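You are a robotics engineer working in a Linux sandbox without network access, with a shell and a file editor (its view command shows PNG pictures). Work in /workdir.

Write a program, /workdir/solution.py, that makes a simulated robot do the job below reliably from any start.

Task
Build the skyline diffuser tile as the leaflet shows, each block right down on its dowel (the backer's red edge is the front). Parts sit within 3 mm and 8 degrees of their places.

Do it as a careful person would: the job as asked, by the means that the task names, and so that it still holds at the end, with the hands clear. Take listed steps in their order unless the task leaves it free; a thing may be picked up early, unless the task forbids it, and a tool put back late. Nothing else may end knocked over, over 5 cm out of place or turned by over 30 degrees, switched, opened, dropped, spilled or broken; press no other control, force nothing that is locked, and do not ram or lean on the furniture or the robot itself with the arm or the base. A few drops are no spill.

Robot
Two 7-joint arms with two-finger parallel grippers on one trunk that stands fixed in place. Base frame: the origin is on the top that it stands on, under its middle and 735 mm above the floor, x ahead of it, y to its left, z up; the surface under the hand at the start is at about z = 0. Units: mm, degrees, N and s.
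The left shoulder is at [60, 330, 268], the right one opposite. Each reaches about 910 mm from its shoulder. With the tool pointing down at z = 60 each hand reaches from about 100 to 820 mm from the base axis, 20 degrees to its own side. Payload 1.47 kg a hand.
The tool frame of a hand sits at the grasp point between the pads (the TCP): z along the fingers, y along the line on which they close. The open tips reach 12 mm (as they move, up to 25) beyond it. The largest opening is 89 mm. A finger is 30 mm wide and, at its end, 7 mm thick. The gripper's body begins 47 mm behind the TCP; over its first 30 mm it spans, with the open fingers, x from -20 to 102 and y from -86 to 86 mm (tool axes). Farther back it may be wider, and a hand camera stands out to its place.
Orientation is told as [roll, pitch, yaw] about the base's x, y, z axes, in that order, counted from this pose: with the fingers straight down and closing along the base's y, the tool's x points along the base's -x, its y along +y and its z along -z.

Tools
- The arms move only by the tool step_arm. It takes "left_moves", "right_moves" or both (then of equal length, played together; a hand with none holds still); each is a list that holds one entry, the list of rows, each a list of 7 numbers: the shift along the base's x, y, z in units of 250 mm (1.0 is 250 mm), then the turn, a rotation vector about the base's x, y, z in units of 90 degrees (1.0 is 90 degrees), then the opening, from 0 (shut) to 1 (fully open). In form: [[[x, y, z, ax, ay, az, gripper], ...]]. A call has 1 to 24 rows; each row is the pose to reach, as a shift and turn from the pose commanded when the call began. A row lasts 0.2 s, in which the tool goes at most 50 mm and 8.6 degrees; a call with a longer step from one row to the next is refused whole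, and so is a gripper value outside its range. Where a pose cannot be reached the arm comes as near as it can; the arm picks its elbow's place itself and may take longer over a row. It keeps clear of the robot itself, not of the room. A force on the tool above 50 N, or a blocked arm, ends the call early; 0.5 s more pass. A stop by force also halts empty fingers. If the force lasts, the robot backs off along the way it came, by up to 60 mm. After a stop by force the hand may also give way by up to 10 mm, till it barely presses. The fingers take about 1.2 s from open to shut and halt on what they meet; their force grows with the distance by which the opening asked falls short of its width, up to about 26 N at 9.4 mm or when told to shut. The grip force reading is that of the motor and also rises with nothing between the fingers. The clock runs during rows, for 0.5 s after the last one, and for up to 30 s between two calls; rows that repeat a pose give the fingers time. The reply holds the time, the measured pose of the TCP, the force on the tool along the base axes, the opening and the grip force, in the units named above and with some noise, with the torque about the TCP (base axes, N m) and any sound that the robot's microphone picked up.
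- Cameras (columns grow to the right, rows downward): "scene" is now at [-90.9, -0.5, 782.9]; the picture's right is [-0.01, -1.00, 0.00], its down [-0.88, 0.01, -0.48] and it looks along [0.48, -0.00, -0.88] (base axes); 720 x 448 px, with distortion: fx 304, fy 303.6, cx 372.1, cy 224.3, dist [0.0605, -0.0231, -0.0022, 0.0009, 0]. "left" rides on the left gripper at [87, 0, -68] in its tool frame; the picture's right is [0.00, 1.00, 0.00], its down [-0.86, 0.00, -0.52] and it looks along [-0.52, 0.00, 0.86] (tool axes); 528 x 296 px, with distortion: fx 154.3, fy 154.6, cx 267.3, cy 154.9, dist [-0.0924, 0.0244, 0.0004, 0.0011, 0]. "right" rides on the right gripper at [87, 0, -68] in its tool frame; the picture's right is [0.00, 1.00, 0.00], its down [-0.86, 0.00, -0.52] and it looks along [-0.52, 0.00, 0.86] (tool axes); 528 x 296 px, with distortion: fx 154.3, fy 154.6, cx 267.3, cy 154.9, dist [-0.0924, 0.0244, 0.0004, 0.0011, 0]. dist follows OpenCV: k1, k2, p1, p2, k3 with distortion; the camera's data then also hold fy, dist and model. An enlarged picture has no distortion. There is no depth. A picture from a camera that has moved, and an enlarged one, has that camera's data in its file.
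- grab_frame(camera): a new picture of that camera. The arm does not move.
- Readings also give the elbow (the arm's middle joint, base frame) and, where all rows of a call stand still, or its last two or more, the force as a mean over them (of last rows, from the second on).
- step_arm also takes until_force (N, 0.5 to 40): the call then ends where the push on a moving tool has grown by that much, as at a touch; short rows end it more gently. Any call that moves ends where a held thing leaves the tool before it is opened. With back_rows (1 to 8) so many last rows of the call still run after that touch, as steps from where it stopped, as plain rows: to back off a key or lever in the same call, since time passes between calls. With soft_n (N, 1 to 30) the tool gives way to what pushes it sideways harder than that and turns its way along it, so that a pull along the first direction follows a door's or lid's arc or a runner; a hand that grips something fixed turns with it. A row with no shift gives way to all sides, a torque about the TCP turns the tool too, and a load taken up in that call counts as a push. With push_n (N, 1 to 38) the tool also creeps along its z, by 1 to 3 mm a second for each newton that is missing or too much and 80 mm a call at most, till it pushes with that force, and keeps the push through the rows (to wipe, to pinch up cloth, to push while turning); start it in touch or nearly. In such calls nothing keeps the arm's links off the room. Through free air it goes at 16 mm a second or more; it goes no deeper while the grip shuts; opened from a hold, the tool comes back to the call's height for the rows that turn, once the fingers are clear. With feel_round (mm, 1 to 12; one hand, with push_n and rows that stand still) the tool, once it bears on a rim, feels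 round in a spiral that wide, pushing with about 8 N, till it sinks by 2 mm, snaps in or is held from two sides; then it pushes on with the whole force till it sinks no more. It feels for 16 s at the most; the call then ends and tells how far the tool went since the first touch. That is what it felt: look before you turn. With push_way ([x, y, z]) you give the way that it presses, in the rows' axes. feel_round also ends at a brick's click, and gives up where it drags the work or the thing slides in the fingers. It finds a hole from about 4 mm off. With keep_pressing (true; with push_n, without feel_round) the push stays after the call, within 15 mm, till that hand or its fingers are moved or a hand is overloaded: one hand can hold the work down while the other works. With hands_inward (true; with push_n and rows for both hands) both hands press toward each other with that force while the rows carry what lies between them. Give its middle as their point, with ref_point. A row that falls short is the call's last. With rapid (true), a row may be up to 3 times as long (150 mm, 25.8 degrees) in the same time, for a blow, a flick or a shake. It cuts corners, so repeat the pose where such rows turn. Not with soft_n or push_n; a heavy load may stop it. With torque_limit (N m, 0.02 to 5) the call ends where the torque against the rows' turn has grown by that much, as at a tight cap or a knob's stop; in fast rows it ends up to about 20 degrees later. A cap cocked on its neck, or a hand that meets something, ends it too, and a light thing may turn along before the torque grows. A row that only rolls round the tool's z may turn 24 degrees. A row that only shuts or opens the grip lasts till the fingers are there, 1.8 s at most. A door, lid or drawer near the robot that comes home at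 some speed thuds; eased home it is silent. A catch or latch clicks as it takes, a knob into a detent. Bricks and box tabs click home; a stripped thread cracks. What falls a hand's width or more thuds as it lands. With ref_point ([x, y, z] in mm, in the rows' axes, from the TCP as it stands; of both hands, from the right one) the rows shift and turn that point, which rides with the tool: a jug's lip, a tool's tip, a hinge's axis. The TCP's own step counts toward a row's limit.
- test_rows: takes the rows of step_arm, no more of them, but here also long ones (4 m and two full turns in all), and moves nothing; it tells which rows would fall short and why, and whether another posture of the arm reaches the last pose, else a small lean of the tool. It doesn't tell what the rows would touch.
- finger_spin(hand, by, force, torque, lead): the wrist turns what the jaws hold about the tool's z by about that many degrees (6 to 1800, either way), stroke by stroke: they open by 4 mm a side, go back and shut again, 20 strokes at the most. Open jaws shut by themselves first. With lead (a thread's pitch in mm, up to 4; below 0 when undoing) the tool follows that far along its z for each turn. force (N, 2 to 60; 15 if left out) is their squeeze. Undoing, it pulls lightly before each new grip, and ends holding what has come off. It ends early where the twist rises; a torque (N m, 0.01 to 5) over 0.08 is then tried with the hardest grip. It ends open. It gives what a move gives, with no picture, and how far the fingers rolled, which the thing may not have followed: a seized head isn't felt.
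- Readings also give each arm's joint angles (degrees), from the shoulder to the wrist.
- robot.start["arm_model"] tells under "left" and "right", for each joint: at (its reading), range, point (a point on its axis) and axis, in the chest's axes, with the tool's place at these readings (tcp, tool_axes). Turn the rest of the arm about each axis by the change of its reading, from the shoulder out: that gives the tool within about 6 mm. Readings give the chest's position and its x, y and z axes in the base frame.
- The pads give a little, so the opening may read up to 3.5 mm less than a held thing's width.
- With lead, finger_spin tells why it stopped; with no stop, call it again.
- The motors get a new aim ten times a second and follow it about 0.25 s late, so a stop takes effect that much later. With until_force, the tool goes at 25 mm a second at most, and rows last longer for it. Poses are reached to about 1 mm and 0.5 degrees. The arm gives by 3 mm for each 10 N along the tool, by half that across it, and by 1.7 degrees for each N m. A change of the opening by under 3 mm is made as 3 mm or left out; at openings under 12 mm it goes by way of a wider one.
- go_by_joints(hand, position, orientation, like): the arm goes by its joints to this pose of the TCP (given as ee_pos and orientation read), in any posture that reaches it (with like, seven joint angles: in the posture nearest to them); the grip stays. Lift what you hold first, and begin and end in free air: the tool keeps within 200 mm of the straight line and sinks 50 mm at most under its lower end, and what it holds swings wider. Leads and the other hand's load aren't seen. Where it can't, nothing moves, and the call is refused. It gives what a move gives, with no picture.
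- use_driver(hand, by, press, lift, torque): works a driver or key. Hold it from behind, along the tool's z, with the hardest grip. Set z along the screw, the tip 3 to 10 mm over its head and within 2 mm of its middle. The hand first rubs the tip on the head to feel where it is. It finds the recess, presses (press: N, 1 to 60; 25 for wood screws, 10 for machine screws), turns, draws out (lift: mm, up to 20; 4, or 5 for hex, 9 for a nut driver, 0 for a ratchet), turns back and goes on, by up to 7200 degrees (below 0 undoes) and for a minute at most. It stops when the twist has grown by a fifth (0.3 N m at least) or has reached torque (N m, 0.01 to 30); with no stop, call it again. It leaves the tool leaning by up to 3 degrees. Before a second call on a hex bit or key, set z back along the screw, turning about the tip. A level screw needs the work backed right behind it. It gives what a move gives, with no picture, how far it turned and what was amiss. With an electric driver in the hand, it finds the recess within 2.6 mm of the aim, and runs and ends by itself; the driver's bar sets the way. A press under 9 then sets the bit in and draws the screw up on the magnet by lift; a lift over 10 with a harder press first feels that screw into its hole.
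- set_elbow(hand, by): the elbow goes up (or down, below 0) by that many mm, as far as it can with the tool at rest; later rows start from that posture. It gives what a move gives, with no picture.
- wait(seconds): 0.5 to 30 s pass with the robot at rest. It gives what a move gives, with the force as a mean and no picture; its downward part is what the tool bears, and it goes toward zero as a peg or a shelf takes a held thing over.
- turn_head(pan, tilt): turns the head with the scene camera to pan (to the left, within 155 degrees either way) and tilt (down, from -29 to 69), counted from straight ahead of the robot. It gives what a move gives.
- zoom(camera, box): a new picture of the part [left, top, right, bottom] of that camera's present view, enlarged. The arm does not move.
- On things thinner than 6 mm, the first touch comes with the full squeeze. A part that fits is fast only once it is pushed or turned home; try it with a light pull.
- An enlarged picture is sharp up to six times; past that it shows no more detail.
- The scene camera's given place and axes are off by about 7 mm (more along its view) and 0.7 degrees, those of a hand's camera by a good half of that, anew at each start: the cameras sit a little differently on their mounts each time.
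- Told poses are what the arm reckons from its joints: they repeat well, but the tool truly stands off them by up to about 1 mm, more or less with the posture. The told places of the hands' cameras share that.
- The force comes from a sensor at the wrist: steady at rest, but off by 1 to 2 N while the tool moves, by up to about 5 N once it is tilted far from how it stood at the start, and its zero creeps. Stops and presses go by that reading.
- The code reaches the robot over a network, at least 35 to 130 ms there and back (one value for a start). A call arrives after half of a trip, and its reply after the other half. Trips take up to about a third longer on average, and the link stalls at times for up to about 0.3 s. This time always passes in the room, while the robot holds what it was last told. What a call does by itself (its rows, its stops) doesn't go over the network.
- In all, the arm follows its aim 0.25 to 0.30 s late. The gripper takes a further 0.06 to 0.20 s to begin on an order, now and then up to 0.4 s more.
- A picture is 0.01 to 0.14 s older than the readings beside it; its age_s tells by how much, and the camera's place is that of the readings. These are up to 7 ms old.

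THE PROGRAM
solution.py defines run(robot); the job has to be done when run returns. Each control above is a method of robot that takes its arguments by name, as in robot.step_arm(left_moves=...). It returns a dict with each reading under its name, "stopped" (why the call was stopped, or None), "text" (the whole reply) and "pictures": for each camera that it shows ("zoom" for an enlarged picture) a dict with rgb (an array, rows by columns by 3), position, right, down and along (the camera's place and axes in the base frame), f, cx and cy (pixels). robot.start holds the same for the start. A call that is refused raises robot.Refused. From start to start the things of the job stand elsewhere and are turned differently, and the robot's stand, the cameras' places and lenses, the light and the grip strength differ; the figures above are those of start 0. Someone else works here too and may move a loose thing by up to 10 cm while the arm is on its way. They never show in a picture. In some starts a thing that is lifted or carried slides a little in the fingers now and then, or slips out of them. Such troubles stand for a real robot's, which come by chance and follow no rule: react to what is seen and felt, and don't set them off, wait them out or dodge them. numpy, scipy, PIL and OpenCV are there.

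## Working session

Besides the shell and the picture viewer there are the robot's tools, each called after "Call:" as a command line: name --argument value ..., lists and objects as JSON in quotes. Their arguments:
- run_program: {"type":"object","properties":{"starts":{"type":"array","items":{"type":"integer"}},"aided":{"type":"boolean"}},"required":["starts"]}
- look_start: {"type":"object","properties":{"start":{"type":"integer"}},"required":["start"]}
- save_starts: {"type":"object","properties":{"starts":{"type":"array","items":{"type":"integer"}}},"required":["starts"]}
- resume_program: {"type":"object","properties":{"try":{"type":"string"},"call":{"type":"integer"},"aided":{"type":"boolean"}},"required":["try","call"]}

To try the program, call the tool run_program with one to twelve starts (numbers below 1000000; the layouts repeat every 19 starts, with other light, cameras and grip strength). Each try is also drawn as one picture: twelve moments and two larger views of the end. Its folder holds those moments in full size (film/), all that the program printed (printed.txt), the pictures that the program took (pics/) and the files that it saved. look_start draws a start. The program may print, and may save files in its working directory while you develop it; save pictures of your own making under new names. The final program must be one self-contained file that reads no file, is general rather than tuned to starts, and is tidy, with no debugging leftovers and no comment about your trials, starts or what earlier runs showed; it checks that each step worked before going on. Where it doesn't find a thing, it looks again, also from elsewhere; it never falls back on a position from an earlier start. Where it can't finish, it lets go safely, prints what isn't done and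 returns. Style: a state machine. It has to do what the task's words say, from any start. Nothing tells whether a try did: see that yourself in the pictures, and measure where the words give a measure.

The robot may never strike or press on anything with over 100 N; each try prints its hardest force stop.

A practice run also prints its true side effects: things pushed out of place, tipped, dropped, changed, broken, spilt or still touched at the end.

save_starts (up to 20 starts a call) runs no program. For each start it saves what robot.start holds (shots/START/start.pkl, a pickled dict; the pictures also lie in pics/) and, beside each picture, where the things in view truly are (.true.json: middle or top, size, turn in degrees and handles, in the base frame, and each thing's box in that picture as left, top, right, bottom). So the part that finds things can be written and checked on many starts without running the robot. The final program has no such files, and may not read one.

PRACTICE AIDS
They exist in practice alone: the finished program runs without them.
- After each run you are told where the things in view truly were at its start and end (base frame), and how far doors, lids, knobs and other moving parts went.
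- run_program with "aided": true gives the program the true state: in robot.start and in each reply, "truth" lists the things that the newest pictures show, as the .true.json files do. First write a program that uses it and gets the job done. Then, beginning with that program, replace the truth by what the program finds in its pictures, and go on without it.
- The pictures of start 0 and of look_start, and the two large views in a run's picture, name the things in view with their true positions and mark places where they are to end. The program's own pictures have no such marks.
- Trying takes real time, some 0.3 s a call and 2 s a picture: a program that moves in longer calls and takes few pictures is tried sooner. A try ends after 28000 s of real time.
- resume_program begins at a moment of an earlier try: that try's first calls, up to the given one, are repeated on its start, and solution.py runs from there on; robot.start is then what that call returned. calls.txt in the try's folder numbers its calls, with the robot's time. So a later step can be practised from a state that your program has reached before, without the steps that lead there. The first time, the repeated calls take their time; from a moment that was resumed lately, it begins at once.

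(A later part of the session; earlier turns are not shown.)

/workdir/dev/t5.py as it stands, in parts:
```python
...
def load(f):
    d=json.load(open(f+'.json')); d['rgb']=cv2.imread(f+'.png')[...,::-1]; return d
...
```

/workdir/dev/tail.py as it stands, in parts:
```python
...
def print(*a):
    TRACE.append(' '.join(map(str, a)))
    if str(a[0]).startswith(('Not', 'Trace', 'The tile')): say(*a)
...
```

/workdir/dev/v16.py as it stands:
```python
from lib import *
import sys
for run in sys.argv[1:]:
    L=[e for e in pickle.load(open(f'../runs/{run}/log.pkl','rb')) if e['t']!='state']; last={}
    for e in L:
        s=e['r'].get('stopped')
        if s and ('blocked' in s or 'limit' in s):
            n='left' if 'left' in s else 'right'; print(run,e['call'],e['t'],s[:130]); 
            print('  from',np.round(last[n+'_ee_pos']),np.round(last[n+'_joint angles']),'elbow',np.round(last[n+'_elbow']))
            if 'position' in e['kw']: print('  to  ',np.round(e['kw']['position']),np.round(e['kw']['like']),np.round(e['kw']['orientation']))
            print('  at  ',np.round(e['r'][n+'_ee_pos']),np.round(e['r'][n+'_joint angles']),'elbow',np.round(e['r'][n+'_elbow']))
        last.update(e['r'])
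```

Call:
run_program --starts '[199,200,202,203,204,206,207,208]' --aided true

```text
start 199: the program ran to its end; ended at 1448 s after 648 calls; force stops 0; side effects: none; picture: runs/020_start199/film.png
truly, at the start (base frame, mm): three-inch tile block middle [256.0, 265.0, 38.0], turned -101.0 degrees; one-inch tile block middle [156.0, 226.0, 13.0], turned -91.0 degrees; four-inch tile block middle [334.0, 253.0, 51.0], turned -98.0 degrees; two-inch tile block middle [122.0, 167.0, 25.0], turned -97.0 degrees; four-inch tile block middle [301.0, -259.0, 51.0], turned -108.0 degrees; two-inch tile block middle [22.0, -185.0, 25.0], turned -100.0 degrees; three-inch tile block middle [216.0, -251.0, 38.0], turned -94.0 degrees; one-inch tile block middle [67.0, -95.0, 13.0], turned -83.0 degrees; one-inch tile block middle [294.0, 167.0, 13.0], turned -96.0 degrees; three-inch tile block middle [337.0, 315.0, 38.0], turned -99.0 degrees; two-inch tile block middle [354.0, 164.0, 25.0], turned -86.0 degrees; four-inch tile block middle [458.0, 235.0, 51.0], turned -69.0 degrees; two-inch tile block middle [330.0, -175.0, 25.0], turned -93.0 degrees; four-inch tile block middle [326.0, -325.0, 51.0], turned -104.0 degrees; one-inch tile block middle [170.0, -175.0, 13.0], turned -96.0 degrees; three-inch tile block middle [245.0, -342.0, 38.0], turned -102.0 degrees
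truly, at the end (base frame, mm): three-inch tile block middle [223.0, 31.0, 50.0], turned -97.0 degrees; one-inch tile block middle [300.0, 22.0, 25.0], turned -97.0 degrees; four-inch tile block middle [266.0, 65.0, 63.0], turned -97.0 degrees; two-inch tile block middle [189.0, 75.0, 37.0], turned -97.0 degrees; four-inch tile block middle [296.0, -16.0, 63.0], turned -97.0 degrees; two-inch tile block middle [218.0, -7.0, 37.0], turned -97.0 degrees; three-inch tile block middle [174.0, -42.0, 50.0], turned -97.0 degrees; one-inch tile block middle [179.0, -3.0, 25.0], turned -97.0 degrees; one-inch tile block middle [227.0, 70.0, 25.0], turned 173.0 degrees; three-inch tile block middle [305.0, 61.0, 50.0], turned -97.0 degrees; two-inch tile block middle [261.0, 27.0, 37.0], turned -97.0 degrees; four-inch tile block middle [184.0, 36.0, 63.0], turned -97.0 degrees; two-inch tile block middle [291.0, -55.0, 37.0], turned -97.0 degrees; four-inch tile block middle [213.0, -46.0, 63.0], turned -97.0 degrees; one-inch tile block middle [252.0, -51.0, 25.0], turned -97.0 degrees; three-inch tile block middle [257.0, -11.0, 50.0], turned -97.0 degrees
The tile is built: all sixteen blocks are down on their dowels.
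placed 16 real 1554 cpu 281 53:gri>cho 56:gri>cho 59:gri>cho 62:gri>cho 76:car>los 229:car>los 326:car>los 417:car>los

start 200: the program ran to its end; ended at 950 s after 488 calls; force stops 0; side effects: none; picture: runs/020_start200/film.png
truly, at the start (base frame, mm): three-inch tile block middle [357.0, 169.0, 38.0], turned -87.0 degrees; one-inch tile block middle [271.0, 84.0, 13.0], turned -107.0 degrees; four-inch tile block middle [445.0, 170.0, 51.0], turned -95.0 degrees; two-inch tile block middle [166.0, 40.0, 25.0], turned -104.0 degrees; four-inch tile block middle [427.0, -339.0, 51.0], turned -108.0 degrees; two-inch tile block middle [115.0, -241.0, 25.0], turned -74.0 degrees; three-inch tile block middle [316.0, -339.0, 38.0], turned 34.0 degrees; one-inch tile block middle [126.0, -177.0, 13.0], turned -81.0 degrees; one-inch tile block middle [378.0, 98.0, 13.0], turned -137.0 degrees; three-inch tile block middle [324.0, 280.0, 38.0], turned -88.0 degrees; two-inch tile block middle [447.0, 78.0, 25.0], turned -111.0 degrees; four-inch tile block middle [457.0, 269.0, 51.0], turned -136.0 degrees; two-inch tile block middle [453.0, -231.0, 25.0], turned -117.0 degrees; four-inch tile block middle [382.0, -466.0, 51.0], turned -99.0 degrees; one-inch tile block middle [386.0, -273.0, 13.0], turned -69.0 degrees; three-inch tile block middle [301.0, -420.0, 38.0], turned -96.0 degrees
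truly, at the end (base frame, mm): three-inch tile block middle [405.0, -38.0, 50.0], turned -95.0 degrees; one-inch tile block middle [327.0, -29.0, 25.0], turned -96.0 degrees; four-inch tile block middle [366.0, -33.0, 63.0], turned -97.0 degrees; two-inch tile block middle [288.0, -24.0, 37.0], turned -96.0 degrees; four-inch tile block middle [314.0, -145.0, 63.0], turned -97.0 degrees; two-inch tile block middle [318.0, -107.0, 37.0], turned 174.0 degrees; three-inch tile block middle [357.0, -111.0, 50.0], turned -97.0 degrees; one-inch tile block middle [279.0, -102.0, 25.0], turned -96.0 degrees; one-inch tile block middle [400.0, -77.0, 25.0], turned -96.0 degrees; three-inch tile block middle [322.0, -68.0, 50.0], turned -97.0 degrees; two-inch tile block middle [361.0, -72.0, 37.0], turned -98.0 degrees; four-inch tile block middle [284.0, -63.0, 63.0], turned -96.0 degrees; two-inch tile block middle [392.0, -154.0, 37.0], turned -96.0 degrees; four-inch tile block middle [396.0, -115.0, 63.0], turned -96.0 degrees; one-inch tile block middle [353.0, -150.0, 25.0], turned -97.0 degrees; three-inch tile block middle [275.0, -141.0, 50.0], turned -97.0 degrees
The tile is built: all sixteen blocks are down on their dowels.
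placed 16 real 952 cpu 78 94:sea>los 153:gri>app 155:app>cho 158:app>cho 229:gri>cho 278:car>los 349:car>los

start 202: the program ran to its end; ended at 1002 s after 506 calls; force stops 0; side effects: none; picture: runs/020_start202/film.png
truly, at the start (base frame, mm): three-inch tile block middle [386.0, 257.0, 38.0], turned -80.0 degrees; one-inch tile block middle [155.0, 89.0, 13.0], turned -79.0 degrees; four-inch tile block middle [561.0, 177.0, 51.0], turned -102.0 degrees; two-inch tile block middle [219.0, 278.0, 25.0], turned -121.0 degrees; four-inch tile block middle [434.0, -235.0, 51.0], turned -95.0 degrees; two-inch tile block middle [194.0, -266.0, 25.0], turned -99.0 degrees; three-inch tile block middle [377.0, -244.0, 38.0], turned -92.0 degrees; one-inch tile block middle [219.0, -149.0, 13.0], turned -99.0 degrees; one-inch tile block middle [291.0, 155.0, 13.0], turned -100.0 degrees; three-inch tile block middle [399.0, 329.0, 38.0], turned -103.0 degrees; two-inch tile block middle [462.0, 195.0, 25.0], turned -95.0 degrees; four-inch tile block middle [463.0, 267.0, 51.0], turned -97.0 degrees; two-inch tile block middle [398.0, -161.0, 25.0], turned -140.0 degrees; four-inch tile block middle [378.0, -315.0, 51.0], turned 36.0 degrees; one-inch tile block middle [315.0, -200.0, 13.0], turned -73.0 degrees; three-inch tile block middle [219.0, -327.0, 38.0], turned -108.0 degrees
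truly, at the end (base frame, mm): three-inch tile block middle [404.0, 61.0, 50.0], turned -96.0 degrees; one-inch tile block middle [278.0, -3.0, 25.0], turned -97.0 degrees; four-inch tile block middle [283.0, 36.0, 63.0], turned -96.0 degrees; two-inch tile block middle [288.0, 75.0, 37.0], turned -97.0 degrees; four-inch tile block middle [312.0, -46.0, 63.0], turned -97.0 degrees; two-inch tile block middle [317.0, -8.0, 37.0], turned 84.0 degrees; three-inch tile block middle [274.0, -42.0, 50.0], turned -97.0 degrees; one-inch tile block middle [351.0, -51.0, 25.0], turned -96.0 degrees; one-inch tile block middle [327.0, 70.0, 25.0], turned -97.0 degrees; three-inch tile block middle [322.0, 31.0, 50.0], turned -97.0 degrees; two-inch tile block middle [361.0, 27.0, 37.0], turned -97.0 degrees; four-inch tile block middle [365.0, 65.0, 63.0], turned -97.0 degrees; two-inch tile block middle [391.0, -55.0, 37.0], turned -97.0 degrees; four-inch tile block middle [395.0, -17.0, 63.0], turned 83.0 degrees; one-inch tile block middle [399.0, 22.0, 25.0], turned 83.0 degrees; three-inch tile block middle [356.0, -12.0, 50.0], turned -97.0 degrees
The tile is built: all sixteen blocks are down on their dowels.
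placed 16 real 978 cpu 84 99:car>los 210:car>los 224:app>cho 321:car>los 399:car>los

start 203: the program ran to its end; ended at 974 s after 504 calls; force stops 0; side effects: none; picture: runs/020_start203/film.png
truly, at the start (base frame, mm): three-inch tile block middle [375.0, 279.0, 38.0], turned -79.0 degrees; one-inch tile block middle [282.0, 219.0, 13.0], turned -132.0 degrees; four-inch tile block middle [462.0, 237.0, 51.0], turned 16.0 degrees; two-inch tile block middle [217.0, 199.0, 25.0], turned -96.0 degrees; four-inch tile block middle [450.0, -247.0, 51.0], turned -84.0 degrees; two-inch tile block middle [152.0, -244.0, 25.0], turned -100.0 degrees; three-inch tile block middle [382.0, -251.0, 38.0], turned -72.0 degrees; one-inch tile block middle [160.0, -49.0, 13.0], turned -110.0 degrees; one-inch tile block middle [346.0, 181.0, 13.0], turned 84.0 degrees; three-inch tile block middle [477.0, 312.0, 38.0], turned -79.0 degrees; two-inch tile block middle [416.0, 153.0, 25.0], turned -87.0 degrees; four-inch tile block middle [560.0, 195.0, 51.0], turned -131.0 degrees; two-inch tile block middle [382.0, -183.0, 25.0], turned -81.0 degrees; four-inch tile block middle [472.0, -337.0, 51.0], turned -68.0 degrees; one-inch tile block middle [241.0, -181.0, 13.0], turned -100.0 degrees; three-inch tile block middle [298.0, -255.0, 38.0], turned -125.0 degrees
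truly, at the end (base frame, mm): three-inch tile block middle [404.0, 62.0, 50.0], turned -97.0 degrees; one-inch tile block middle [400.0, 24.0, 25.0], turned -97.0 degrees; four-inch tile block middle [365.0, 67.0, 63.0], turned -7.0 degrees; two-inch tile block middle [287.0, 75.0, 37.0], turned -96.0 degrees; four-inch tile block middle [395.0, -16.0, 63.0], turned -97.0 degrees; two-inch tile block middle [318.0, -7.0, 37.0], turned -96.0 degrees; three-inch tile block middle [275.0, -41.0, 50.0], turned -96.0 degrees; one-inch tile block middle [279.0, -2.0, 25.0], turned -96.0 degrees; one-inch tile block middle [326.0, 71.0, 25.0], turned 83.0 degrees; three-inch tile block middle [322.0, 32.0, 50.0], turned -6.0 degrees; two-inch tile block middle [361.0, 28.0, 37.0], turned -96.0 degrees; four-inch tile block middle [283.0, 36.0, 63.0], turned 174.0 degrees; two-inch tile block middle [391.0, -54.0, 37.0], turned -96.0 degrees; four-inch tile block middle [313.0, -45.0, 63.0], turned -6.0 degrees; one-inch tile block middle [352.0, -50.0, 25.0], turned -96.0 degrees; three-inch tile block middle [357.0, -11.0, 50.0], turned -96.0 degrees
The tile is built: all sixteen blocks are down on their dowels.
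placed 16 real 944 cpu 67 78:car>los 225:car>los 319:car>los 432:car>los

start 204: the program ran to its end; ended at 1084 s after 548 calls; force stops 0; side effects: none; picture: runs/020_start204/film.png
truly, at the start (base frame, mm): three-inch tile block middle [512.0, 149.0, 38.0], turned -98.0 degrees; one-inch tile block middle [268.0, 232.0, 13.0], turned -85.0 degrees; four-inch tile block middle [544.0, 218.0, 51.0], turned -89.0 degrees; two-inch tile block middle [174.0, 238.0, 25.0], turned -111.0 degrees; four-inch tile block middle [411.0, -264.0, 51.0], turned -106.0 degrees; two-inch tile block middle [160.0, -208.0, 25.0], turned -63.0 degrees; three-inch tile block middle [352.0, -266.0, 38.0], turned -89.0 degrees; one-inch tile block middle [262.0, -208.0, 13.0], turned 161.0 degrees; one-inch tile block middle [348.0, 154.0, 13.0], turned -112.0 degrees; three-inch tile block middle [389.0, 265.0, 38.0], turned -104.0 degrees; two-inch tile block middle [424.0, 162.0, 25.0], turned -86.0 degrees; four-inch tile block middle [459.0, 321.0, 51.0], turned -91.0 degrees; two-inch tile block middle [387.0, -159.0, 25.0], turned -93.0 degrees; four-inch tile block middle [387.0, -350.0, 51.0], turned -91.0 degrees; one-inch tile block middle [290.0, -133.0, 13.0], turned -71.0 degrees; three-inch tile block middle [229.0, -315.0, 38.0], turned -66.0 degrees
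truly, at the end (base frame, mm): three-inch tile block middle [323.0, 32.0, 50.0], turned -97.0 degrees; one-inch tile block middle [279.0, -2.0, 25.0], turned -97.0 degrees; four-inch tile block middle [366.0, 66.0, 63.0], turned -97.0 degrees; two-inch tile block middle [289.0, 76.0, 37.0], turned -97.0 degrees; four-inch tile block middle [313.0, -45.0, 63.0], turned -97.0 degrees; two-inch tile block middle [318.0, -7.0, 37.0], turned -96.0 degrees; three-inch tile block middle [275.0, -41.0, 50.0], turned 173.0 degrees; one-inch tile block middle [400.0, 23.0, 25.0], turned -7.0 degrees; one-inch tile block middle [327.0, 70.0, 25.0], turned -95.0 degrees; three-inch tile block middle [405.0, 61.0, 50.0], turned -97.0 degrees; two-inch tile block middle [362.0, 27.0, 37.0], turned 83.0 degrees; four-inch tile block middle [284.0, 37.0, 63.0], turned -97.0 degrees; two-inch tile block middle [391.0, -55.0, 37.0], turned -97.0 degrees; four-inch tile block middle [396.0, -15.0, 63.0], turned -97.0 degrees; one-inch tile block middle [352.0, -50.0, 25.0], turned -97.0 degrees; three-inch tile block middle [357.0, -11.0, 50.0], turned -97.0 degrees
The tile is built: all sixteen blocks are down on their dowels.
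placed 16 real 1098 cpu 115 96:car>los 206:car>los 331:car>los 409:car>los

start 206: the program ran to its end; ended at 1153 s after 575 calls; force stops 0; side effects: none; picture: runs/020_start206/film.png
truly, at the start (base frame, mm): three-inch tile block middle [377.0, 244.0, 38.0], turned -75.0 degrees; one-inch tile block middle [227.0, 195.0, 13.0], turned -67.0 degrees; four-inch tile block middle [447.0, 248.0, 51.0], turned -175.0 degrees; two-inch tile block middle [248.0, 280.0, 25.0], turned -101.0 degrees; four-inch tile block middle [414.0, -257.0, 51.0], turned -119.0 degrees; two-inch tile block middle [230.0, -265.0, 25.0], turned -88.0 degrees; three-inch tile block middle [185.0, -138.0, 38.0], turned -94.0 degrees; one-inch tile block middle [140.0, -39.0, 13.0], turned -83.0 degrees; one-inch tile block middle [299.0, 216.0, 13.0], turned -67.0 degrees; three-inch tile block middle [319.0, 332.0, 38.0], turned -79.0 degrees; two-inch tile block middle [439.0, 175.0, 25.0], turned -88.0 degrees; four-inch tile block middle [483.0, 363.0, 51.0], turned -85.0 degrees; two-inch tile block middle [396.0, -137.0, 25.0], turned -125.0 degrees; four-inch tile block middle [386.0, -364.0, 51.0], turned -68.0 degrees; one-inch tile block middle [272.0, -131.0, 13.0], turned -63.0 degrees; three-inch tile block middle [316.0, -337.0, 38.0], turned -127.0 degrees
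truly, at the end (base frame, mm): three-inch tile block middle [404.0, 62.0, 50.0], turned -97.0 degrees; one-inch tile block middle [326.0, 71.0, 25.0], turned -96.0 degrees; four-inch tile block middle [365.0, 67.0, 63.0], turned 173.0 degrees; two-inch tile block middle [361.0, 28.0, 37.0], turned -97.0 degrees; four-inch tile block middle [313.0, -45.0, 63.0], turned 173.0 degrees; two-inch tile block middle [317.0, -6.0, 37.0], turned -97.0 degrees; three-inch tile block middle [274.0, -41.0, 50.0], turned -97.0 degrees; one-inch tile block middle [278.0, -2.0, 25.0], turned -97.0 degrees; one-inch tile block middle [399.0, 24.0, 25.0], turned 173.0 degrees; three-inch tile block middle [322.0, 33.0, 50.0], turned -97.0 degrees; two-inch tile block middle [287.0, 76.0, 37.0], turned 173.0 degrees; four-inch tile block middle [283.0, 37.0, 63.0], turned -97.0 degrees; two-inch tile block middle [390.0, -54.0, 37.0], turned -97.0 degrees; four-inch tile block middle [395.0, -15.0, 63.0], turned -97.0 degrees; one-inch tile block middle [351.0, -50.0, 25.0], turned -96.0 degrees; three-inch tile block middle [356.0, -10.0, 50.0], turned -97.0 degrees
The tile is built: all sixteen blocks are down on their dowels.
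placed 16 real 1134 cpu 100 96:car>los 121:app>cho 184:car>los 282:app>cho 347:car>los 447:car>los 503:car>los

start 207: the program ran to its end; ended at 1331 s after 655 calls; force stops 0; side effects: none; picture: runs/020_start207/film.png
truly, at the start (base frame, mm): three-inch tile block middle [431.0, 257.0, 38.0], turned -97.0 degrees; one-inch tile block middle [172.0, 84.0, 13.0], turned -129.0 degrees; four-inch tile block middle [490.0, 263.0, 51.0], turned -78.0 degrees; two-inch tile block middle [339.0, 267.0, 25.0], turned -81.0 degrees; four-inch tile block middle [401.0, -264.0, 51.0], turned -106.0 degrees; two-inch tile block middle [189.0, -225.0, 25.0], turned -75.0 degrees; three-inch tile block middle [311.0, -258.0, 38.0], turned -101.0 degrees; one-inch tile block middle [170.0, -84.0, 13.0], turned -100.0 degrees; one-inch tile block middle [331.0, 155.0, 13.0], turned -96.0 degrees; three-inch tile block middle [398.0, 355.0, 38.0], turned -68.0 degrees; two-inch tile block middle [448.0, 170.0, 25.0], turned -119.0 degrees; four-inch tile block middle [467.0, 354.0, 51.0], turned -101.0 degrees; two-inch tile block middle [424.0, -152.0, 25.0], turned -108.0 degrees; four-inch tile block middle [379.0, -338.0, 51.0], turned -79.0 degrees; one-inch tile block middle [318.0, -178.0, 13.0], turned -99.0 degrees; three-inch tile block middle [242.0, -333.0, 38.0], turned -89.0 degrees
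truly, at the end (base frame, mm): three-inch tile block middle [404.0, 62.0, 50.0], turned -97.0 degrees; one-inch tile block middle [279.0, -3.0, 25.0], turned -97.0 degrees; four-inch tile block middle [365.0, 67.0, 63.0], turned -97.0 degrees; two-inch tile block middle [287.0, 76.0, 37.0], turned -96.0 degrees; four-inch tile block middle [395.0, -15.0, 63.0], turned -97.0 degrees; two-inch tile block middle [318.0, -7.0, 37.0], turned -97.0 degrees; three-inch tile block middle [274.0, -41.0, 50.0], turned -97.0 degrees; one-inch tile block middle [399.0, 24.0, 25.0], turned 83.0 degrees; one-inch tile block middle [327.0, 71.0, 25.0], turned -97.0 degrees; three-inch tile block middle [322.0, 32.0, 50.0], turned -97.0 degrees; two-inch tile block middle [361.0, 28.0, 37.0], turned -97.0 degrees; four-inch tile block middle [283.0, 36.0, 63.0], turned -97.0 degrees; two-inch tile block middle [391.0, -55.0, 37.0], turned -97.0 degrees; four-inch tile block middle [313.0, -45.0, 63.0], turned -6.0 degrees; one-inch tile block middle [352.0, -50.0, 25.0], turned -96.0 degrees; three-inch tile block middle [357.0, -11.0, 50.0], turned -7.0 degrees
The tile is built: all sixteen blocks are down on their dowels.
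placed 16 real 1362 cpu 200 61:car>los 75:app>cho 93:app>cho 173:car>los 456:car>los 549:car>los

start 208: the program ran to its end; ended at 1323 s after 676 calls; force stops 0; side effects: none; picture: runs/020_start208/film.png
truly, at the start (base frame, mm): three-inch tile block middle [347.0, 214.0, 38.0], turned -106.0 degrees; one-inch tile block middle [136.0, 107.0, 13.0], turned -121.0 degrees; four-inch tile block middle [418.0, 225.0, 51.0], turned -86.0 degrees; two-inch tile block middle [156.0, 218.0, 25.0], turned -126.0 degrees; four-inch tile block middle [435.0, -294.0, 51.0], turned -104.0 degrees; two-inch tile block middle [187.0, -313.0, 25.0], turned -79.0 degrees; three-inch tile block middle [275.0, -288.0, 38.0], turned -80.0 degrees; one-inch tile block middle [134.0, -123.0, 13.0], turned -142.0 degrees; one-inch tile block middle [273.0, 154.0, 13.0], turned -78.0 degrees; three-inch tile block middle [304.0, 291.0, 38.0], turned -97.0 degrees; two-inch tile block middle [391.0, 139.0, 25.0], turned -102.0 degrees; four-inch tile block middle [483.0, 261.0, 51.0], turned -139.0 degrees; two-inch tile block middle [394.0, -218.0, 25.0], turned -131.0 degrees; four-inch tile block middle [332.0, -368.0, 51.0], turned -71.0 degrees; one-inch tile block middle [233.0, -215.0, 13.0], turned -58.0 degrees; three-inch tile block middle [334.0, -309.0, 38.0], turned -88.0 degrees
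truly, at the end (base frame, mm): three-inch tile block middle [354.0, 11.0, 50.0], turned -97.0 degrees; one-inch tile block middle [350.0, -27.0, 25.0], turned 173.0 degrees; four-inch tile block middle [316.0, 16.0, 63.0], turned -97.0 degrees; two-inch tile block middle [238.0, 25.0, 37.0], turned -97.0 degrees; four-inch tile block middle [346.0, -66.0, 63.0], turned -97.0 degrees; two-inch tile block middle [268.0, -57.0, 37.0], turned -97.0 degrees; three-inch tile block middle [225.0, -91.0, 50.0], turned -97.0 degrees; one-inch tile block middle [229.0, -52.0, 25.0], turned 173.0 degrees; one-inch tile block middle [277.0, 20.0, 25.0], turned -97.0 degrees; three-inch tile block middle [273.0, -18.0, 50.0], turned 173.0 degrees; two-inch tile block middle [311.0, -22.0, 37.0], turned -97.0 degrees; four-inch tile block middle [234.0, -13.0, 63.0], turned 173.0 degrees; two-inch tile block middle [341.0, -105.0, 37.0], turned -97.0 degrees; four-inch tile block middle [264.0, -95.0, 63.0], turned -7.0 degrees; one-inch tile block middle [302.0, -100.0, 25.0], turned 83.0 degrees; three-inch tile block middle [307.0, -61.0, 50.0], turned -96.0 degrees
The tile is built: all sixteen blocks are down on their dowels.
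placed 16 real 1295 cpu 134 62:car>los 179:gri>cho 192:car>los 228:gri>cho 229:app>cho 307:car>los 333:car>los 481:car>los 497:app>cho 513:gri>app 520:gri>app 522:app>cho 584:car>los 623:car>los
```

```bash
cd /workdir/dev && cat /tmp/t12.txt; python3 v16.py $(cd ../runs; ls -d 020_*); grep -h -E "STOP|REFUSED" ../runs/020_*/trace.txt | cut -c1-200 | sort | uniq -c | sort -rn | head -20; sed -n 1,30p ../runs/020_start199/trace.txt | cut -c1-260
```

```text
0 0 k 0 3 [374. 162.] 16 ['lk0 -1>0 c24', 'rk0 0>0 c1', 'rk0 0>1 c19']
1 1 k 1 5 [453. -78.] 3 ['rk1 0>0 c2', 'lk1 0>1 c25']
2 2 k 2 11 [ 310. -142.] 1 ['rk2 0>1 c20']
3 3 k 3 15 [ 414. -113.] 0 ['rk3 0>1 c25']
4 4 k 0 2 [ 379. -119.] 2 ['rk1 1>1 c5', 'rk0 0>1 c20']
5 5 k 1 6 [ 269. -139.] 1 ['rk1 0>1 c18']
6 6 k 2 9 [436. 470.] 3 ['lk2 0>0 c13', 'lk2 0>1 c17']
7 7 k 3 15 [ 324. -182.] 1 ['rk3 0>1 c22']
8 8 k 0 2 [203.  20.] 2 ['rk0 0>1 c23']
9 9 k 1 5 [174. 151.] 57 ['rk1 -1>0 c25', 'rk1 0>0 c17', 'rk1 0>0 c9', 'lk1 0>1 c19']
10 10 k 2 11 [ 317. -280.] 3 ['rk2 0>1 c19']
11 11 k 3 12 [416. 172.] 1 ['rk3 0>1 c35']
12 12 k 0 2 [342. 128.] 1 ['lk0 0>1 c23']
13 13 k 1 7 [366. 131.] 1 ['lk1 0>1 c24']
14 14 k 2 8 [ 173. -142.] 6 ['rk2 0>1 c19']
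15 15 k 3 15 [514. 290.] 1 ['lk3 0>1 c23']
16 16 k 0 2 [326. 171.] 4 ['lk0 0>0 c2', 'rk0 0>1 c23']
17 17 k 1 6 [428. 161.] 7 ['lk1 0>0 c2', 'lk1 0>1 c22']
18 18 k 2 11 [ 334. -225.] 1 ['lk2 0>1 c28']
19 0 k 3 14 [ 400. -166.] 1 ['rk3 0>1 c27']
20 1 k 0 3 [ 291. -198.] 3 ['rk0 0>0 c3', 'lk0 0>1 c25']
21 2 k 1 5 [ 168. -103.] 7 ['lk1 0>0 c3', 'lk1 0>1 c24']
22 3 k 2 11 [ 127. -146.] 6 ['lk2 0>0 c9', 'rk2 0>1 c24']
23 4 k 3 12 [437. 200.] 3 ['lk3 0>1 c22']
      5    REFUSED go_by_joints it found no way there; nothing moved
      2    STOP step_arm stopped in row 5 (left hand): the held thing left the tool; the commanded pose is now the measured one
      1    STOP step_arm stopped in row 4 (right hand): the held thing left the tool; the commanded pose is now the measured one
      1    STOP step_arm stopped in row 4 (left hand): the held thing left the tool; the commanded pose is now the measured one
      1    STOP step_arm stopped in row 13 (left hand): the held thing left the tool; the commanded pose is now the measured one
      1    STOP step_arm stopped in row 10 (left hand): the held thing left the tool; the commanded pose is now the measured one
3 t4 cpu0.3 find_backer->CALIBRATE  
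28 t43 cpu2.3 calibrate->READ_PLAN [239.   10.1] -6.74 [-3.2 -1.3 -2.3 -0.4 -0.4  0.4] [239.7   9.8] -6.63 [-4.4  0.3 -3.8  0.   0.1  0.5] scene [  4.4   0.6 -20.7   0.5   0.2  -0.4] 
29 t43 cpu0.3 read_plan->SURVEY OBPGPGOBBOGPGPBO [492.7 -34.1 131.5] 
31 t43 cpu2.0 survey->CHOOSE  miss[0, 0, 0, 0] 
31 t43 cpu3.8 choose->APPROACH left k0 [ 169.2 -176.4   12.7] up1.0 tilt0 g1.2 c4.9 -> (1, 3) 
33 t53 cpu0.8 approach->GRIP left k0 [ 169.8 -175.2   12.7] up1.0 tilt0 g1.2 c4.9 -> (1, 3) miss[0, 0, 0, 0] 
44 t70 cpu0.2 aim->SEAT held [ 0.6 -0.  -0.2] [ 0.  -0.2  0. ] ['tile[0.6 0.3] 0.02 s0.67']
46 t75 cpu0.0 seat->RELEASE off [ 0.4 -0.7  0.1] ['[ 0.2  0.3 11.3]>[ 0.4 -0.7  0.1] c[-14.9  16.5]']
48 t78 cpu2.1 choose->APPROACH right k0 [156.6 227.2  12.7] up1.0 tilt0 g2.0 c8.4 -> (2, 0) 
52 t89 cpu0.5 approach->GRIP right k0 [157.4 225.4  12.7] up1.0 tilt0 g2.0 c7.6 -> (2, 0) miss[0, 0, 0, 0] 
    right hand would fall short: row 1, 2, 3, 4, 5 (row 1: the arm would meet the other arm; short by 96.0 mm and 0.0 degrees; another posture of the arm reaches the last pose)
53 t89 cpu0.0 grip->CHOOSE  
53 t89 cpu2.3 choose->APPROACH right k0 [157.4 225.4  12.7] up1.0 tilt15 g2.4 c10.2 -> (2, 0) 
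55 t93 cpu0.6 approach->GRIP right k0 [157.8 225.6  12.7] up1.0 tilt15 g2.4 c10.2 -> (2, 0) miss[0, 0, 0, 0] 
    right hand would fall short: row 1, 2, 3, 4 (row 1: the arm would meet the other arm; short by 86.0 mm and 9.0 degrees; another posture of the arm reaches the last pose)
56 t93 cpu0.0 grip->CHOOSE  
56 t93 cpu2.3 choose->APPROACH right k0 [157.8 225.6  12.7] up1.0 tilt0 g3.4 c10.9 -> (2, 0) 
58 t98 cpu0.5 approach->GRIP right k0 [157.3 225.8  12.7] up1.0 tilt0 g3.4 c8.8 -> (2, 0) miss[0, 0, 0, 0] 
    right hand would fall short: row 1, 2, 3, 4, 5 (row 1: the arm would meet the other arm; short by 121.0 mm and 3.0 degrees; another posture of the arm reaches the last pose)
59 t98 cpu0.0 grip->CHOOSE  
59 t98 cpu2.3 choose->APPROACH right k0 [157.3 225.8  12.7] up1.0 tilt15 g2.4 c10.6 -> (2, 0) 
61 t107 cpu0.5 approach->GRIP right k0 [156.9 225.9  12.7] up1.0 tilt15 g2.4 c10.3 -> (2, 0) miss[0, 0, 0, 0] 
    right hand would fall short: row 1, 2, 3, 4 (row 1: the arm would meet the other arm; short by 77.0 mm and 8.0 degrees; another posture of the arm reaches the last pose)
62 t107 cpu0.0 grip->CHOOSE  
62 t107 cpu2.1 choose->APPROACH right k0 [156.9 225.9  12.7] up1.0 tilt0 g3.4 c11.4 -> (2, 0) 
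64 t113 cpu0.5 approach->GRIP right k0 [156.9 225.5  12.7] up1.0 tilt0 g3.4 c11.3 -> (2, 0) miss[0, 0, 0, 0] 
   INJECTED [238.2 100.5 114.8]
76 t133 cpu0.0 carry->LOST  
78 t137 cpu0.0 lost->CHOOSE  
78 t137 cpu0.0 choose->SEARCH right k0 [156.9 225.5  12.7] up1.0 tilt0 g3.4 c11.3 -> (2, 0) 
```

```bash
cd /workdir/dev && awk '$1>=80 && $1<=240' ../runs/020_start200/trace.txt | cut -c1-240 | head -70
```

```text
82 t164 cpu0.4 approach->GRIP right k0 [ 126.  -176.7   12.7] up1.0 tilt30 g2.4 c11.7 -> (3, 2) miss[0, 0, 0, 0] 
93 t181 cpu0.2 aim->SEAT held [-0.6  0.   3.8] [ -0.  -13.6  -0. ] ['tile[ 1.  -0.4] -0.16 s1.00']
94 t182 cpu0.0 seat->LOST off [ 0.6  0.6 20.9] 
96 t186 cpu0.0 lost->CHOOSE  
96 t186 cpu0.0 choose->SEARCH right k0 [ 126.  -176.7   12.7] up1.0 tilt30 g2.4 c11.7 -> (3, 2) 
107 t211 cpu3.3 search->CHOOSE  miss[0, 0, 0, 0] ['fallen k0 n4 [ 278.6 -102.    25.8] ax[ 0.  0. -1.]']
107 t211 cpu1.3 choose->APPROACH left k0 [377.6  97.9  12.7] up1.0 tilt30 g2.4 c14.8 -> (0, 1) 
110 t220 cpu0.7 approach->GRIP left k0 [377.9  98.3  12.7] up1.0 tilt30 g2.4 c14.4 -> (0, 1) miss[0, 0, 0, 0] 
121 t240 cpu0.2 aim->SEAT held [ 1.  -0.1  0.2] [-0.  -0.1  0. ] ['tile[-0.   0.3] 0.02 s0.90']
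122 t243 cpu0.0 seat->RELEASE off [-0.1 -0.   0.4] 
124 t246 cpu1.0 choose->APPROACH right k0 [ 387.1 -273.3   12.7] up1.0 tilt45 g3.4 c22.5 -> [ 370.  -264.4   12.7] 
128 t258 cpu0.7 approach->GRIP right k0 [ 386.5 -271.8   12.7] up1.0 tilt45 g3.4 c23.2 -> [ 370.  -264.4   12.7] miss[0, 0, 0, 0] 
142 t278 cpu0.2 aim->SET_DOWN held [-1.5 -0.  -0.4] [ 0.  -0.1  0. ] 
143 t280 cpu0.0 set_down->RELEASE off [ 0.8  0.1 19.9] 
145 t283 cpu0.7 choose->APPROACH right k0 [ 370.  -264.4   12.7] up1.0 tilt15 g2.4 c8.3 -> (1, 3) 
148 t292 cpu0.8 approach->GRIP right k0 [ 366.6 -258.1   12.7] up1.0 tilt0 g2.4 c4.9 -> (1, 3) miss[0, 0, 0, 0] 
153 t305 cpu0.0 grip->APPROACH  
155 t306 cpu0.6 approach->CHOOSE right k0 [ 366.6 -258.1   12.7] up1.0 tilt0 g2.4 c4.9 -> (1, 3) miss[0, 0, 0, 0] 
155 t306 cpu0.5 choose->APPROACH left k0 [ 283.9 -246.    12.7] up1.0 tilt0 g1.2 c6.5 -> (1, 3) 
158 t312 cpu0.5 approach->CHOOSE left k0 [ 283.9 -246.    12.7] up1.0 tilt0 g1.2 c6.5 -> (1, 3) miss[0, 0, 0, 0] 
158 t312 cpu0.9 choose->APPROACH right k0 [ 283.9 -246.8   12.7] up1.0 tilt15 g2.4 c8.7 -> (1, 3) 
161 t319 cpu0.5 approach->GRIP right k0 [ 284.3 -246.1   12.7] up1.0 tilt15 g2.4 c8.7 -> (1, 3) miss[0, 0, 0, 0] 
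171 t335 cpu0.2 aim->SEAT held [0.7 0.1 0. ] [ 0.  -0.1 -0. ] ['tile[-0.  -0.2] -0.23 s0.96']
172 t338 cpu0.0 seat->RELEASE off [0.2 0.5 0.1] 
174 t342 cpu1.0 choose->APPROACH right k1 [ 453.6 -230.8   25.4] up1.0 tilt0 g0.0 c0.7 -> (0, 3) 
177 t346 cpu0.5 approach->GRIP right k1 [ 453.4 -231.3   25.4] up1.0 tilt0 g0.0 c0.7 -> (0, 3) miss[0, 0, 0, 0] 
187 t362 cpu0.2 aim->SEAT held [ 1.2  0.  -0.4] [-0.  0. -0.] ['tile[-0.2  0.2] -0.13 s0.92']
188 t366 cpu0.0 seat->RELEASE off [0.5 0.4 0.2] 
190 t370 cpu0.9 choose->APPROACH left k1 [447.3  77.9  25.4] up1.0 tilt0 g0.0 c1.0 -> (1, 1) 
194 t378 cpu0.6 approach->GRIP left k1 [447.4  78.3  25.4] up1.0 tilt0 g0.0 c1.0 -> (1, 1) miss[0, 0, 0, 0] 
204 t394 cpu0.2 aim->SEAT held [-0.2 -0.1 -0.8] [ 0.  -0.1  0. ] ['tile[0.3 0.3] -0.04 s0.95']
205 t398 cpu0.0 seat->RELEASE off [ 0.2 -0.5  0.1] 
207 t402 cpu0.8 choose->APPROACH right k1 [166.1  40.1  25.4] up1.0 tilt15 g0.2 c4.9 -> (3, 0) 
211 t413 cpu0.4 approach->GRIP right k1 [166.1  39.7  25.4] up1.0 tilt15 g0.2 c4.8 -> (3, 0) miss[0, 0, 0, 0] 
221 t428 cpu0.2 aim->SEAT held [ 0.2 -0.   0.1] [-0.   0.1  0. ] ['tile[ 0.5 -0.3] -0.11 s0.91']
222 t431 cpu0.0 seat->RELEASE off [-0.1  0.4  0.1] 
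224 t435 cpu0.8 choose->APPROACH left k1 [ 114.3 -241.2   25.4] up1.0 tilt15 g1.2 c13.6 -> (2, 2) 
228 t448 cpu0.5 approach->GRIP left k1 [ 114.  -241.1   25.4] up1.0 tilt15 g1.2 c14.0 -> (2, 2) miss[0, 0, 0, 0] 
229 t448 cpu0.0 grip->CHOOSE  
229 t448 cpu2.1 choose->APPROACH right150 k1 [ 114.  -241.1   25.4] up1.0 tilt15 g1.2 c21.3 -> (2, 2) 
232 t461 cpu0.5 approach->GRIP right150 k1 [ 114.1 -241.2   25.4] up1.0 tilt15 g1.2 c20.0 -> (2, 2) miss[0, 0, 0, 0] 
```

```bash
cd /workdir/dev && cat calls.py; python3 calls.py 020_start200 139 146 | cut -c1-400; cat v14.py
```

```text
import sys,pickle,numpy as np
np.set_printoptions(suppress=True,precision=1,linewidth=200)
L=pickle.load(open(sys.argv[1]+'/log.pkl','rb')); a,b=int(sys.argv[2]),int(sys.argv[3]); h='left'
for e in L:
    if not a<=e['call']<=b: continue
    if e['t']=='state': print('--',e['name']); continue
    kw,r=e['kw'],e['r']
    h=kw.get('hand') or ('left' if 'left_moves' in kw else 'right' if 'right_moves' in kw else h)
    if e['t'] in('zoom','test_rows'): print(e['call'],e['t'],kw.get('camera',''),kw.get('box','')); continue
    rows=kw.get(h+'_moves',[[[0]*7]])[0]; l=np.array(rows[-1])
    print(e['call'],f"{r['time']:.1f}",e['t'][:4],h[0],len(rows),l[:3]*250,l[3:6]*90,round(l[6]*89),'|',np.array(r[h+'_ee_pos']),np.array(r[h+'_orientation']),'F',np.array(r[h+'_wrist_force']),'T',np.array(r[h+'_torque'])*1000,'w',r[h+'_gripper_width'],(r['stopped'] or '')[:int(sys.argv[4]) if len(sys.argv)>4 else 70], ('el %s'%np.array(r[h+'_elbow']).round()) if len(sys.argv)>5 else '')
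from lib import *
import sys
class R: pass
run,c0,c1=sys.argv[1],int(sys.argv[2]),int(sys.argv[3]); P=np.array(list(map(float,sys.argv[4:7]))); st=int(run.split('start')[1])
ims=[]
for s in shots(run):
    if not c0<=s.call<=c1: continue
    v=s.view(); px=v.project(P)
    if not v.contains(px): continue
    r=int(70*v.pixels_per_mm(P)); im=cv2.getRectSubPix(s.pic['rgb'],(2*r,2*r),tuple(map(float,px))); im=cv2.resize(im,(240,240),interpolation=cv2.INTER_CUBIC)
    cv2.putText(im,f'{s.call} {v.pixels_per_mm(P):.1f}',(2,14),0,.5,(255,0,0)); ims.append(im)
print(len(ims)); ims=ims[:15]; ims+=[np.zeros_like(ims[0])]*(-len(ims)%5)
cv2.imwrite('/tmp/a.png',np.vstack([np.hstack(ims[i:i+5]) for i in range(0,len(ims),5)])[...,::-1])Traceback (most recent call last):
  File "/workdir/dev/calls.py", line 3, in <module>
    L=pickle.load(open(sys.argv[1]+'/log.pkl','rb')); a,b=int(sys.argv[2]),int(sys.argv[3]); h='left'
                  ~~~~^^^^^^^^^^^^^^^^^^^^^^^^^^^^^
FileNotFoundError: [Errno 2] No such file or directory: '020_start200/log.pkl'
```

```bash
cd /workdir/dev && python3 calls.py ../runs/020_start200 130 156 200 | cut -c1-400; python3 - <<'E'
import pickle,numpy as np
L=pickle.load(open('../runs/020_start200/log.pkl','rb'))
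for e in L:
    if e['t']!='state' and 125<=e['call']<=156 and e['r'].get('truth'):
        print(e['call'],e['t'],[(t['name'][:5],np.round(t['centre']).tolist()) for t in e['r']['truth'] if abs(t['centre'][0]-350)<130 and -330<t['centre'][1]<-190])
E
```

```text
130 260.9 step r 9 [  -9.8   25.  -150.5] [-41.8 -16.8  -1. ] 52 | [ 377.  -248.1  149.2] [ -0.2  45.1 111.4] F [-0.6  0.2  1.5] T [140.  20.  60.] w 52.0  
131 266.3 step r 24 [   0.     0.  -109.1] [0. 0. 0.] 52 | [ 377.6 -248.2   40.2] [ -0.2  45.1 111.3] F [-0.5  0.2  1.6] T [130.  20.  40.] w 52.0  
132 267.5 step r 3 [ 0.   0.  -8.8] [0. 0. 0.] 52 | [ 377.6 -247.9   31.9] [ -0.2  45.1 111.3] F [-0.4  0.4  1.2] T [80. 20. 30.] w 52.0  
133 zoom right [213, 124, 323, 226]
134 269.1 step r 2 [0. 0. 0.] [0. 0. 0.] 0 | [ 377.6 -248.    32. ] [ -0.2  45.1 111.3] F [-0.4  0.3  1.6] T [100. -10.  60.] w 38.1  
-- carry
135 270.1 step r 2 [ 0.  0. 20.] [0. 0. 0.] 0 | [ 377.5 -248.1   51.9] [ -0.2  45.1 111.3] F [-0.6  0.4  1. ] T [ 80. -10.  50.] w 38.1  
136 271.3 step r 3 [-7.2 13.1  0. ] [-0.   0.   6.2] 0 | [ 370.  -235.3   51.7] [ -0.2  45.1 117.5] F [-0.2  0.4  1.1] T [70. 60.  0.] w 38.1  
137 272.8 step r 2 [0. 0. 0.] [0. 0. 0.] 50 | [ 370.1 -235.3   51.7] [ -0.2  45.1 117.5] F [-0.2  0.3  1.1] T [80. 40. 10.] w 50.4  
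138 274.4 step r 2 [0. 0. 0.] [0. 0. 0.] 0 | [ 370.2 -235.3   51.8] [ -0.2  45.1 117.5] F [-0.1  0.2  1.8] T [100.  70.  10.] w 38.1  
139 275.8 step r 4 [ 0.  0. 10.] [0. 0. 0.] 0 | [ 370.  -235.    61.6] [ -0.2  45.1 117.5] F [-0.7  0.4  0.9] T [ 60. -10.  40.] w 38.1  
140 277.1 step r 3 [-13.4  -6.1   5. ] [-0.1 -0.   2.4] 0 | [ 357.1 -241.4   67. ] [ -0.3  45.1 119.7] F [-0.5  0.1  0.8] T [90. 10. 40.] w 38.1  
-- aim
141 zoom right [192, 111, 339, 259]
142 278.4 step r 2 [-0.  -0.   0.3] [0. 0. 0.] 0 | [ 357.2 -241.3   66.9] [ -0.3  45.1 119.7] F [-0.4  0.2  1.1] T [100.  40.  20.] w 38.1  
-- set_down
143 280.2 step r 13 [  0.   0. -45.] [0. 0. 0.] 0 | [ 357.4 -241.1   51.9] [ -0.3  45.1 119.7] F [-0.7  0.6  1.9] T [70. 20. 50.] w 38.1 stopped in row 6 (right hand): the force on the tool changed by as much as was asked; the commanded pose now lies on the row's line, as far along as the tool got 
-- release
144 281.4 step r 2 [0. 0. 0.] [0. 0. 0.] 45 | [ 357.4 -241.1   51.8] [ -0.3  45.1 119.7] F [-0.5  0.5  1.1] T [50. 30. 20.] w 44.8  
145 283.4 step r 7 [ 0.  0. 35.] [0. 0. 0.] 45 | [ 356.9 -241.1   87.1] [ -0.3  45.1 119.7] F [-0.4  0.4  1.3] T [80. 50. 10.] w 44.8  
-- choose
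-- approach
146 286.6 step r 9 [  0.    0.  212.9] [0. 0. 0.] 45 | [ 356.5 -241.3  300.1] [ -0.3  45.  119.7] F [-0.5  0.3  1.1] T [80. 30. 20.] w 44.8  
147 291.6 go_b r 1 [0 0 0] [0 0 0] 0 | [ 370.2 -264.   300.8] [ -0.1  -0.2 -59.9] F [0.3 0.  0.3] T [20. 50.  0.] w 44.8  
148 zoom right [201, 24, 341, 169]
-- grip
149 test_rows  
150 294.5 step r 7 [  -3.4    6.3 -153.9] [ 0.   0.  -3.2] 52 | [ 366.7 -258.4  146.1] [  0.1   0.  -63.3] F [0.5 0.  0.4] T [10. 70.  0.] w 51.5  
151 300.0 step r 24 [   0.     0.  -105.2] [0. 0. 0.] 52 | [ 367.  -257.9   41.2] [  0.1  -0.1 -63.3] F [0.7 0.1 0.2] T [  0. 110.   0.] w 51.5  
152 zoom right [206, 131, 326, 237]
153 305.3 step r 23 [  0.    0.  259.1] [0. 0. 0.] 52 | [ 366.3 -258.   300.1] [  0.2   0.  -63.3] F [ 0.6 -0.1  0.6] T [ 20. 100. -10.] w 51.5  
-- approach
154 306.2 go_b r 1 [0 0 0] [0 0 0] 0 | [ 366.3 -258.   300. ] [  0.2   0.  -63.3] F [0.5 0.  0.4] T [  0.  80. -10.] w 51.5  
155 zoom right [202, 27, 340, 168]
-- choose
-- approach
156 309.3 go_b r 1 [0 0 0] [0 0 0] 0 | [ 380.4 -330.   540. ] [  0.1  -0.1 -45.1] F [0.4 0.4 0.3] T [-50.  80. -10.] w 51.5  
125 step_arm [('two-i', [453.0, -231.0, 25.0]), ('one-i', [386.0, -273.0, 13.0])]
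126 go_by_joints [('two-i', [453.0, -231.0, 25.0]), ('one-i', [386.0, -273.0, 13.0])]
127 go_by_joints [('two-i', [453.0, -231.0, 25.0]), ('one-i', [386.0, -273.0, 13.0])]
128 zoom [('two-i', [453.0, -231.0, 25.0]), ('one-i', [386.0, -273.0, 13.0])]
129 test_rows [('two-i', [453.0, -231.0, 25.0]), ('one-i', [386.0, -273.0, 13.0])]
130 step_arm [('two-i', [453.0, -231.0, 25.0]), ('one-i', [386.0, -273.0, 13.0])]
131 step_arm [('two-i', [453.0, -231.0, 25.0]), ('one-i', [386.0, -273.0, 13.0])]
132 step_arm [('two-i', [453.0, -231.0, 25.0]), ('one-i', [386.0, -273.0, 13.0])]
133 zoom [('two-i', [453.0, -231.0, 25.0]), ('one-i', [386.0, -273.0, 13.0])]
134 step_arm [('two-i', [453.0, -231.0, 25.0]), ('one-i', [387.0, -273.0, 13.0])]
135 step_arm [('two-i', [453.0, -231.0, 25.0]), ('one-i', [387.0, -273.0, 33.0])]
136 step_arm [('two-i', [453.0, -231.0, 25.0]), ('one-i', [382.0, -259.0, 33.0])]
137 step_arm [('two-i', [453.0, -231.0, 25.0]), ('one-i', [380.0, -251.0, 13.0])]
138 step_arm [('two-i', [453.0, -231.0, 25.0]), ('one-i', [379.0, -253.0, 13.0])]
139 step_arm [('two-i', [453.0, -231.0, 25.0]), ('one-i', [378.0, -252.0, 22.0])]
140 step_arm [('two-i', [453.0, -231.0, 25.0]), ('one-i', [366.0, -258.0, 28.0])]
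141 zoom [('two-i', [453.0, -231.0, 25.0]), ('one-i', [366.0, -258.0, 28.0])]
142 step_arm [('two-i', [453.0, -231.0, 25.0]), ('one-i', [366.0, -258.0, 28.0])]
143 step_arm [('two-i', [453.0, -231.0, 25.0]), ('one-i', [366.0, -258.0, 13.0])]
144 step_arm [('two-i', [453.0, -231.0, 25.0]), ('one-i', [366.0, -258.0, 13.0])]
145 step_arm [('two-i', [453.0, -231.0, 25.0]), ('one-i', [366.0, -258.0, 13.0])]
146 step_arm [('two-i', [453.0, -231.0, 25.0]), ('one-i', [366.0, -258.0, 13.0])]
147 go_by_joints [('two-i', [453.0, -231.0, 25.0]), ('one-i', [366.0, -258.0, 13.0])]
148 zoom [('two-i', [453.0, -231.0, 25.0]), ('one-i', [366.0, -258.0, 13.0])]
149 test_rows [('two-i', [453.0, -231.0, 25.0]), ('one-i', [366.0, -258.0, 13.0])]
150 step_arm [('two-i', [453.0, -231.0, 25.0]), ('one-i', [366.0, -258.0, 13.0])]
151 step_arm [('two-i', [453.0, -231.0, 25.0]), ('one-i', [284.0, -247.0, 13.0])]
152 zoom [('two-i', [453.0, -231.0, 25.0]), ('one-i', [284.0, -247.0, 13.0])]
153 step_arm [('two-i', [453.0, -231.0, 25.0]), ('one-i', [284.0, -247.0, 13.0])]
154 go_by_joints [('two-i', [453.0, -231.0, 25.0]), ('one-i', [284.0, -247.0, 13.0])]
155 zoom [('two-i', [453.0, -231.0, 25.0]), ('one-i', [284.0, -247.0, 13.0])]
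156 go_by_joints [('two-i', [453.0, -231.0, 25.0]), ('one-i', [284.0, -247.0, 13.0])]
```

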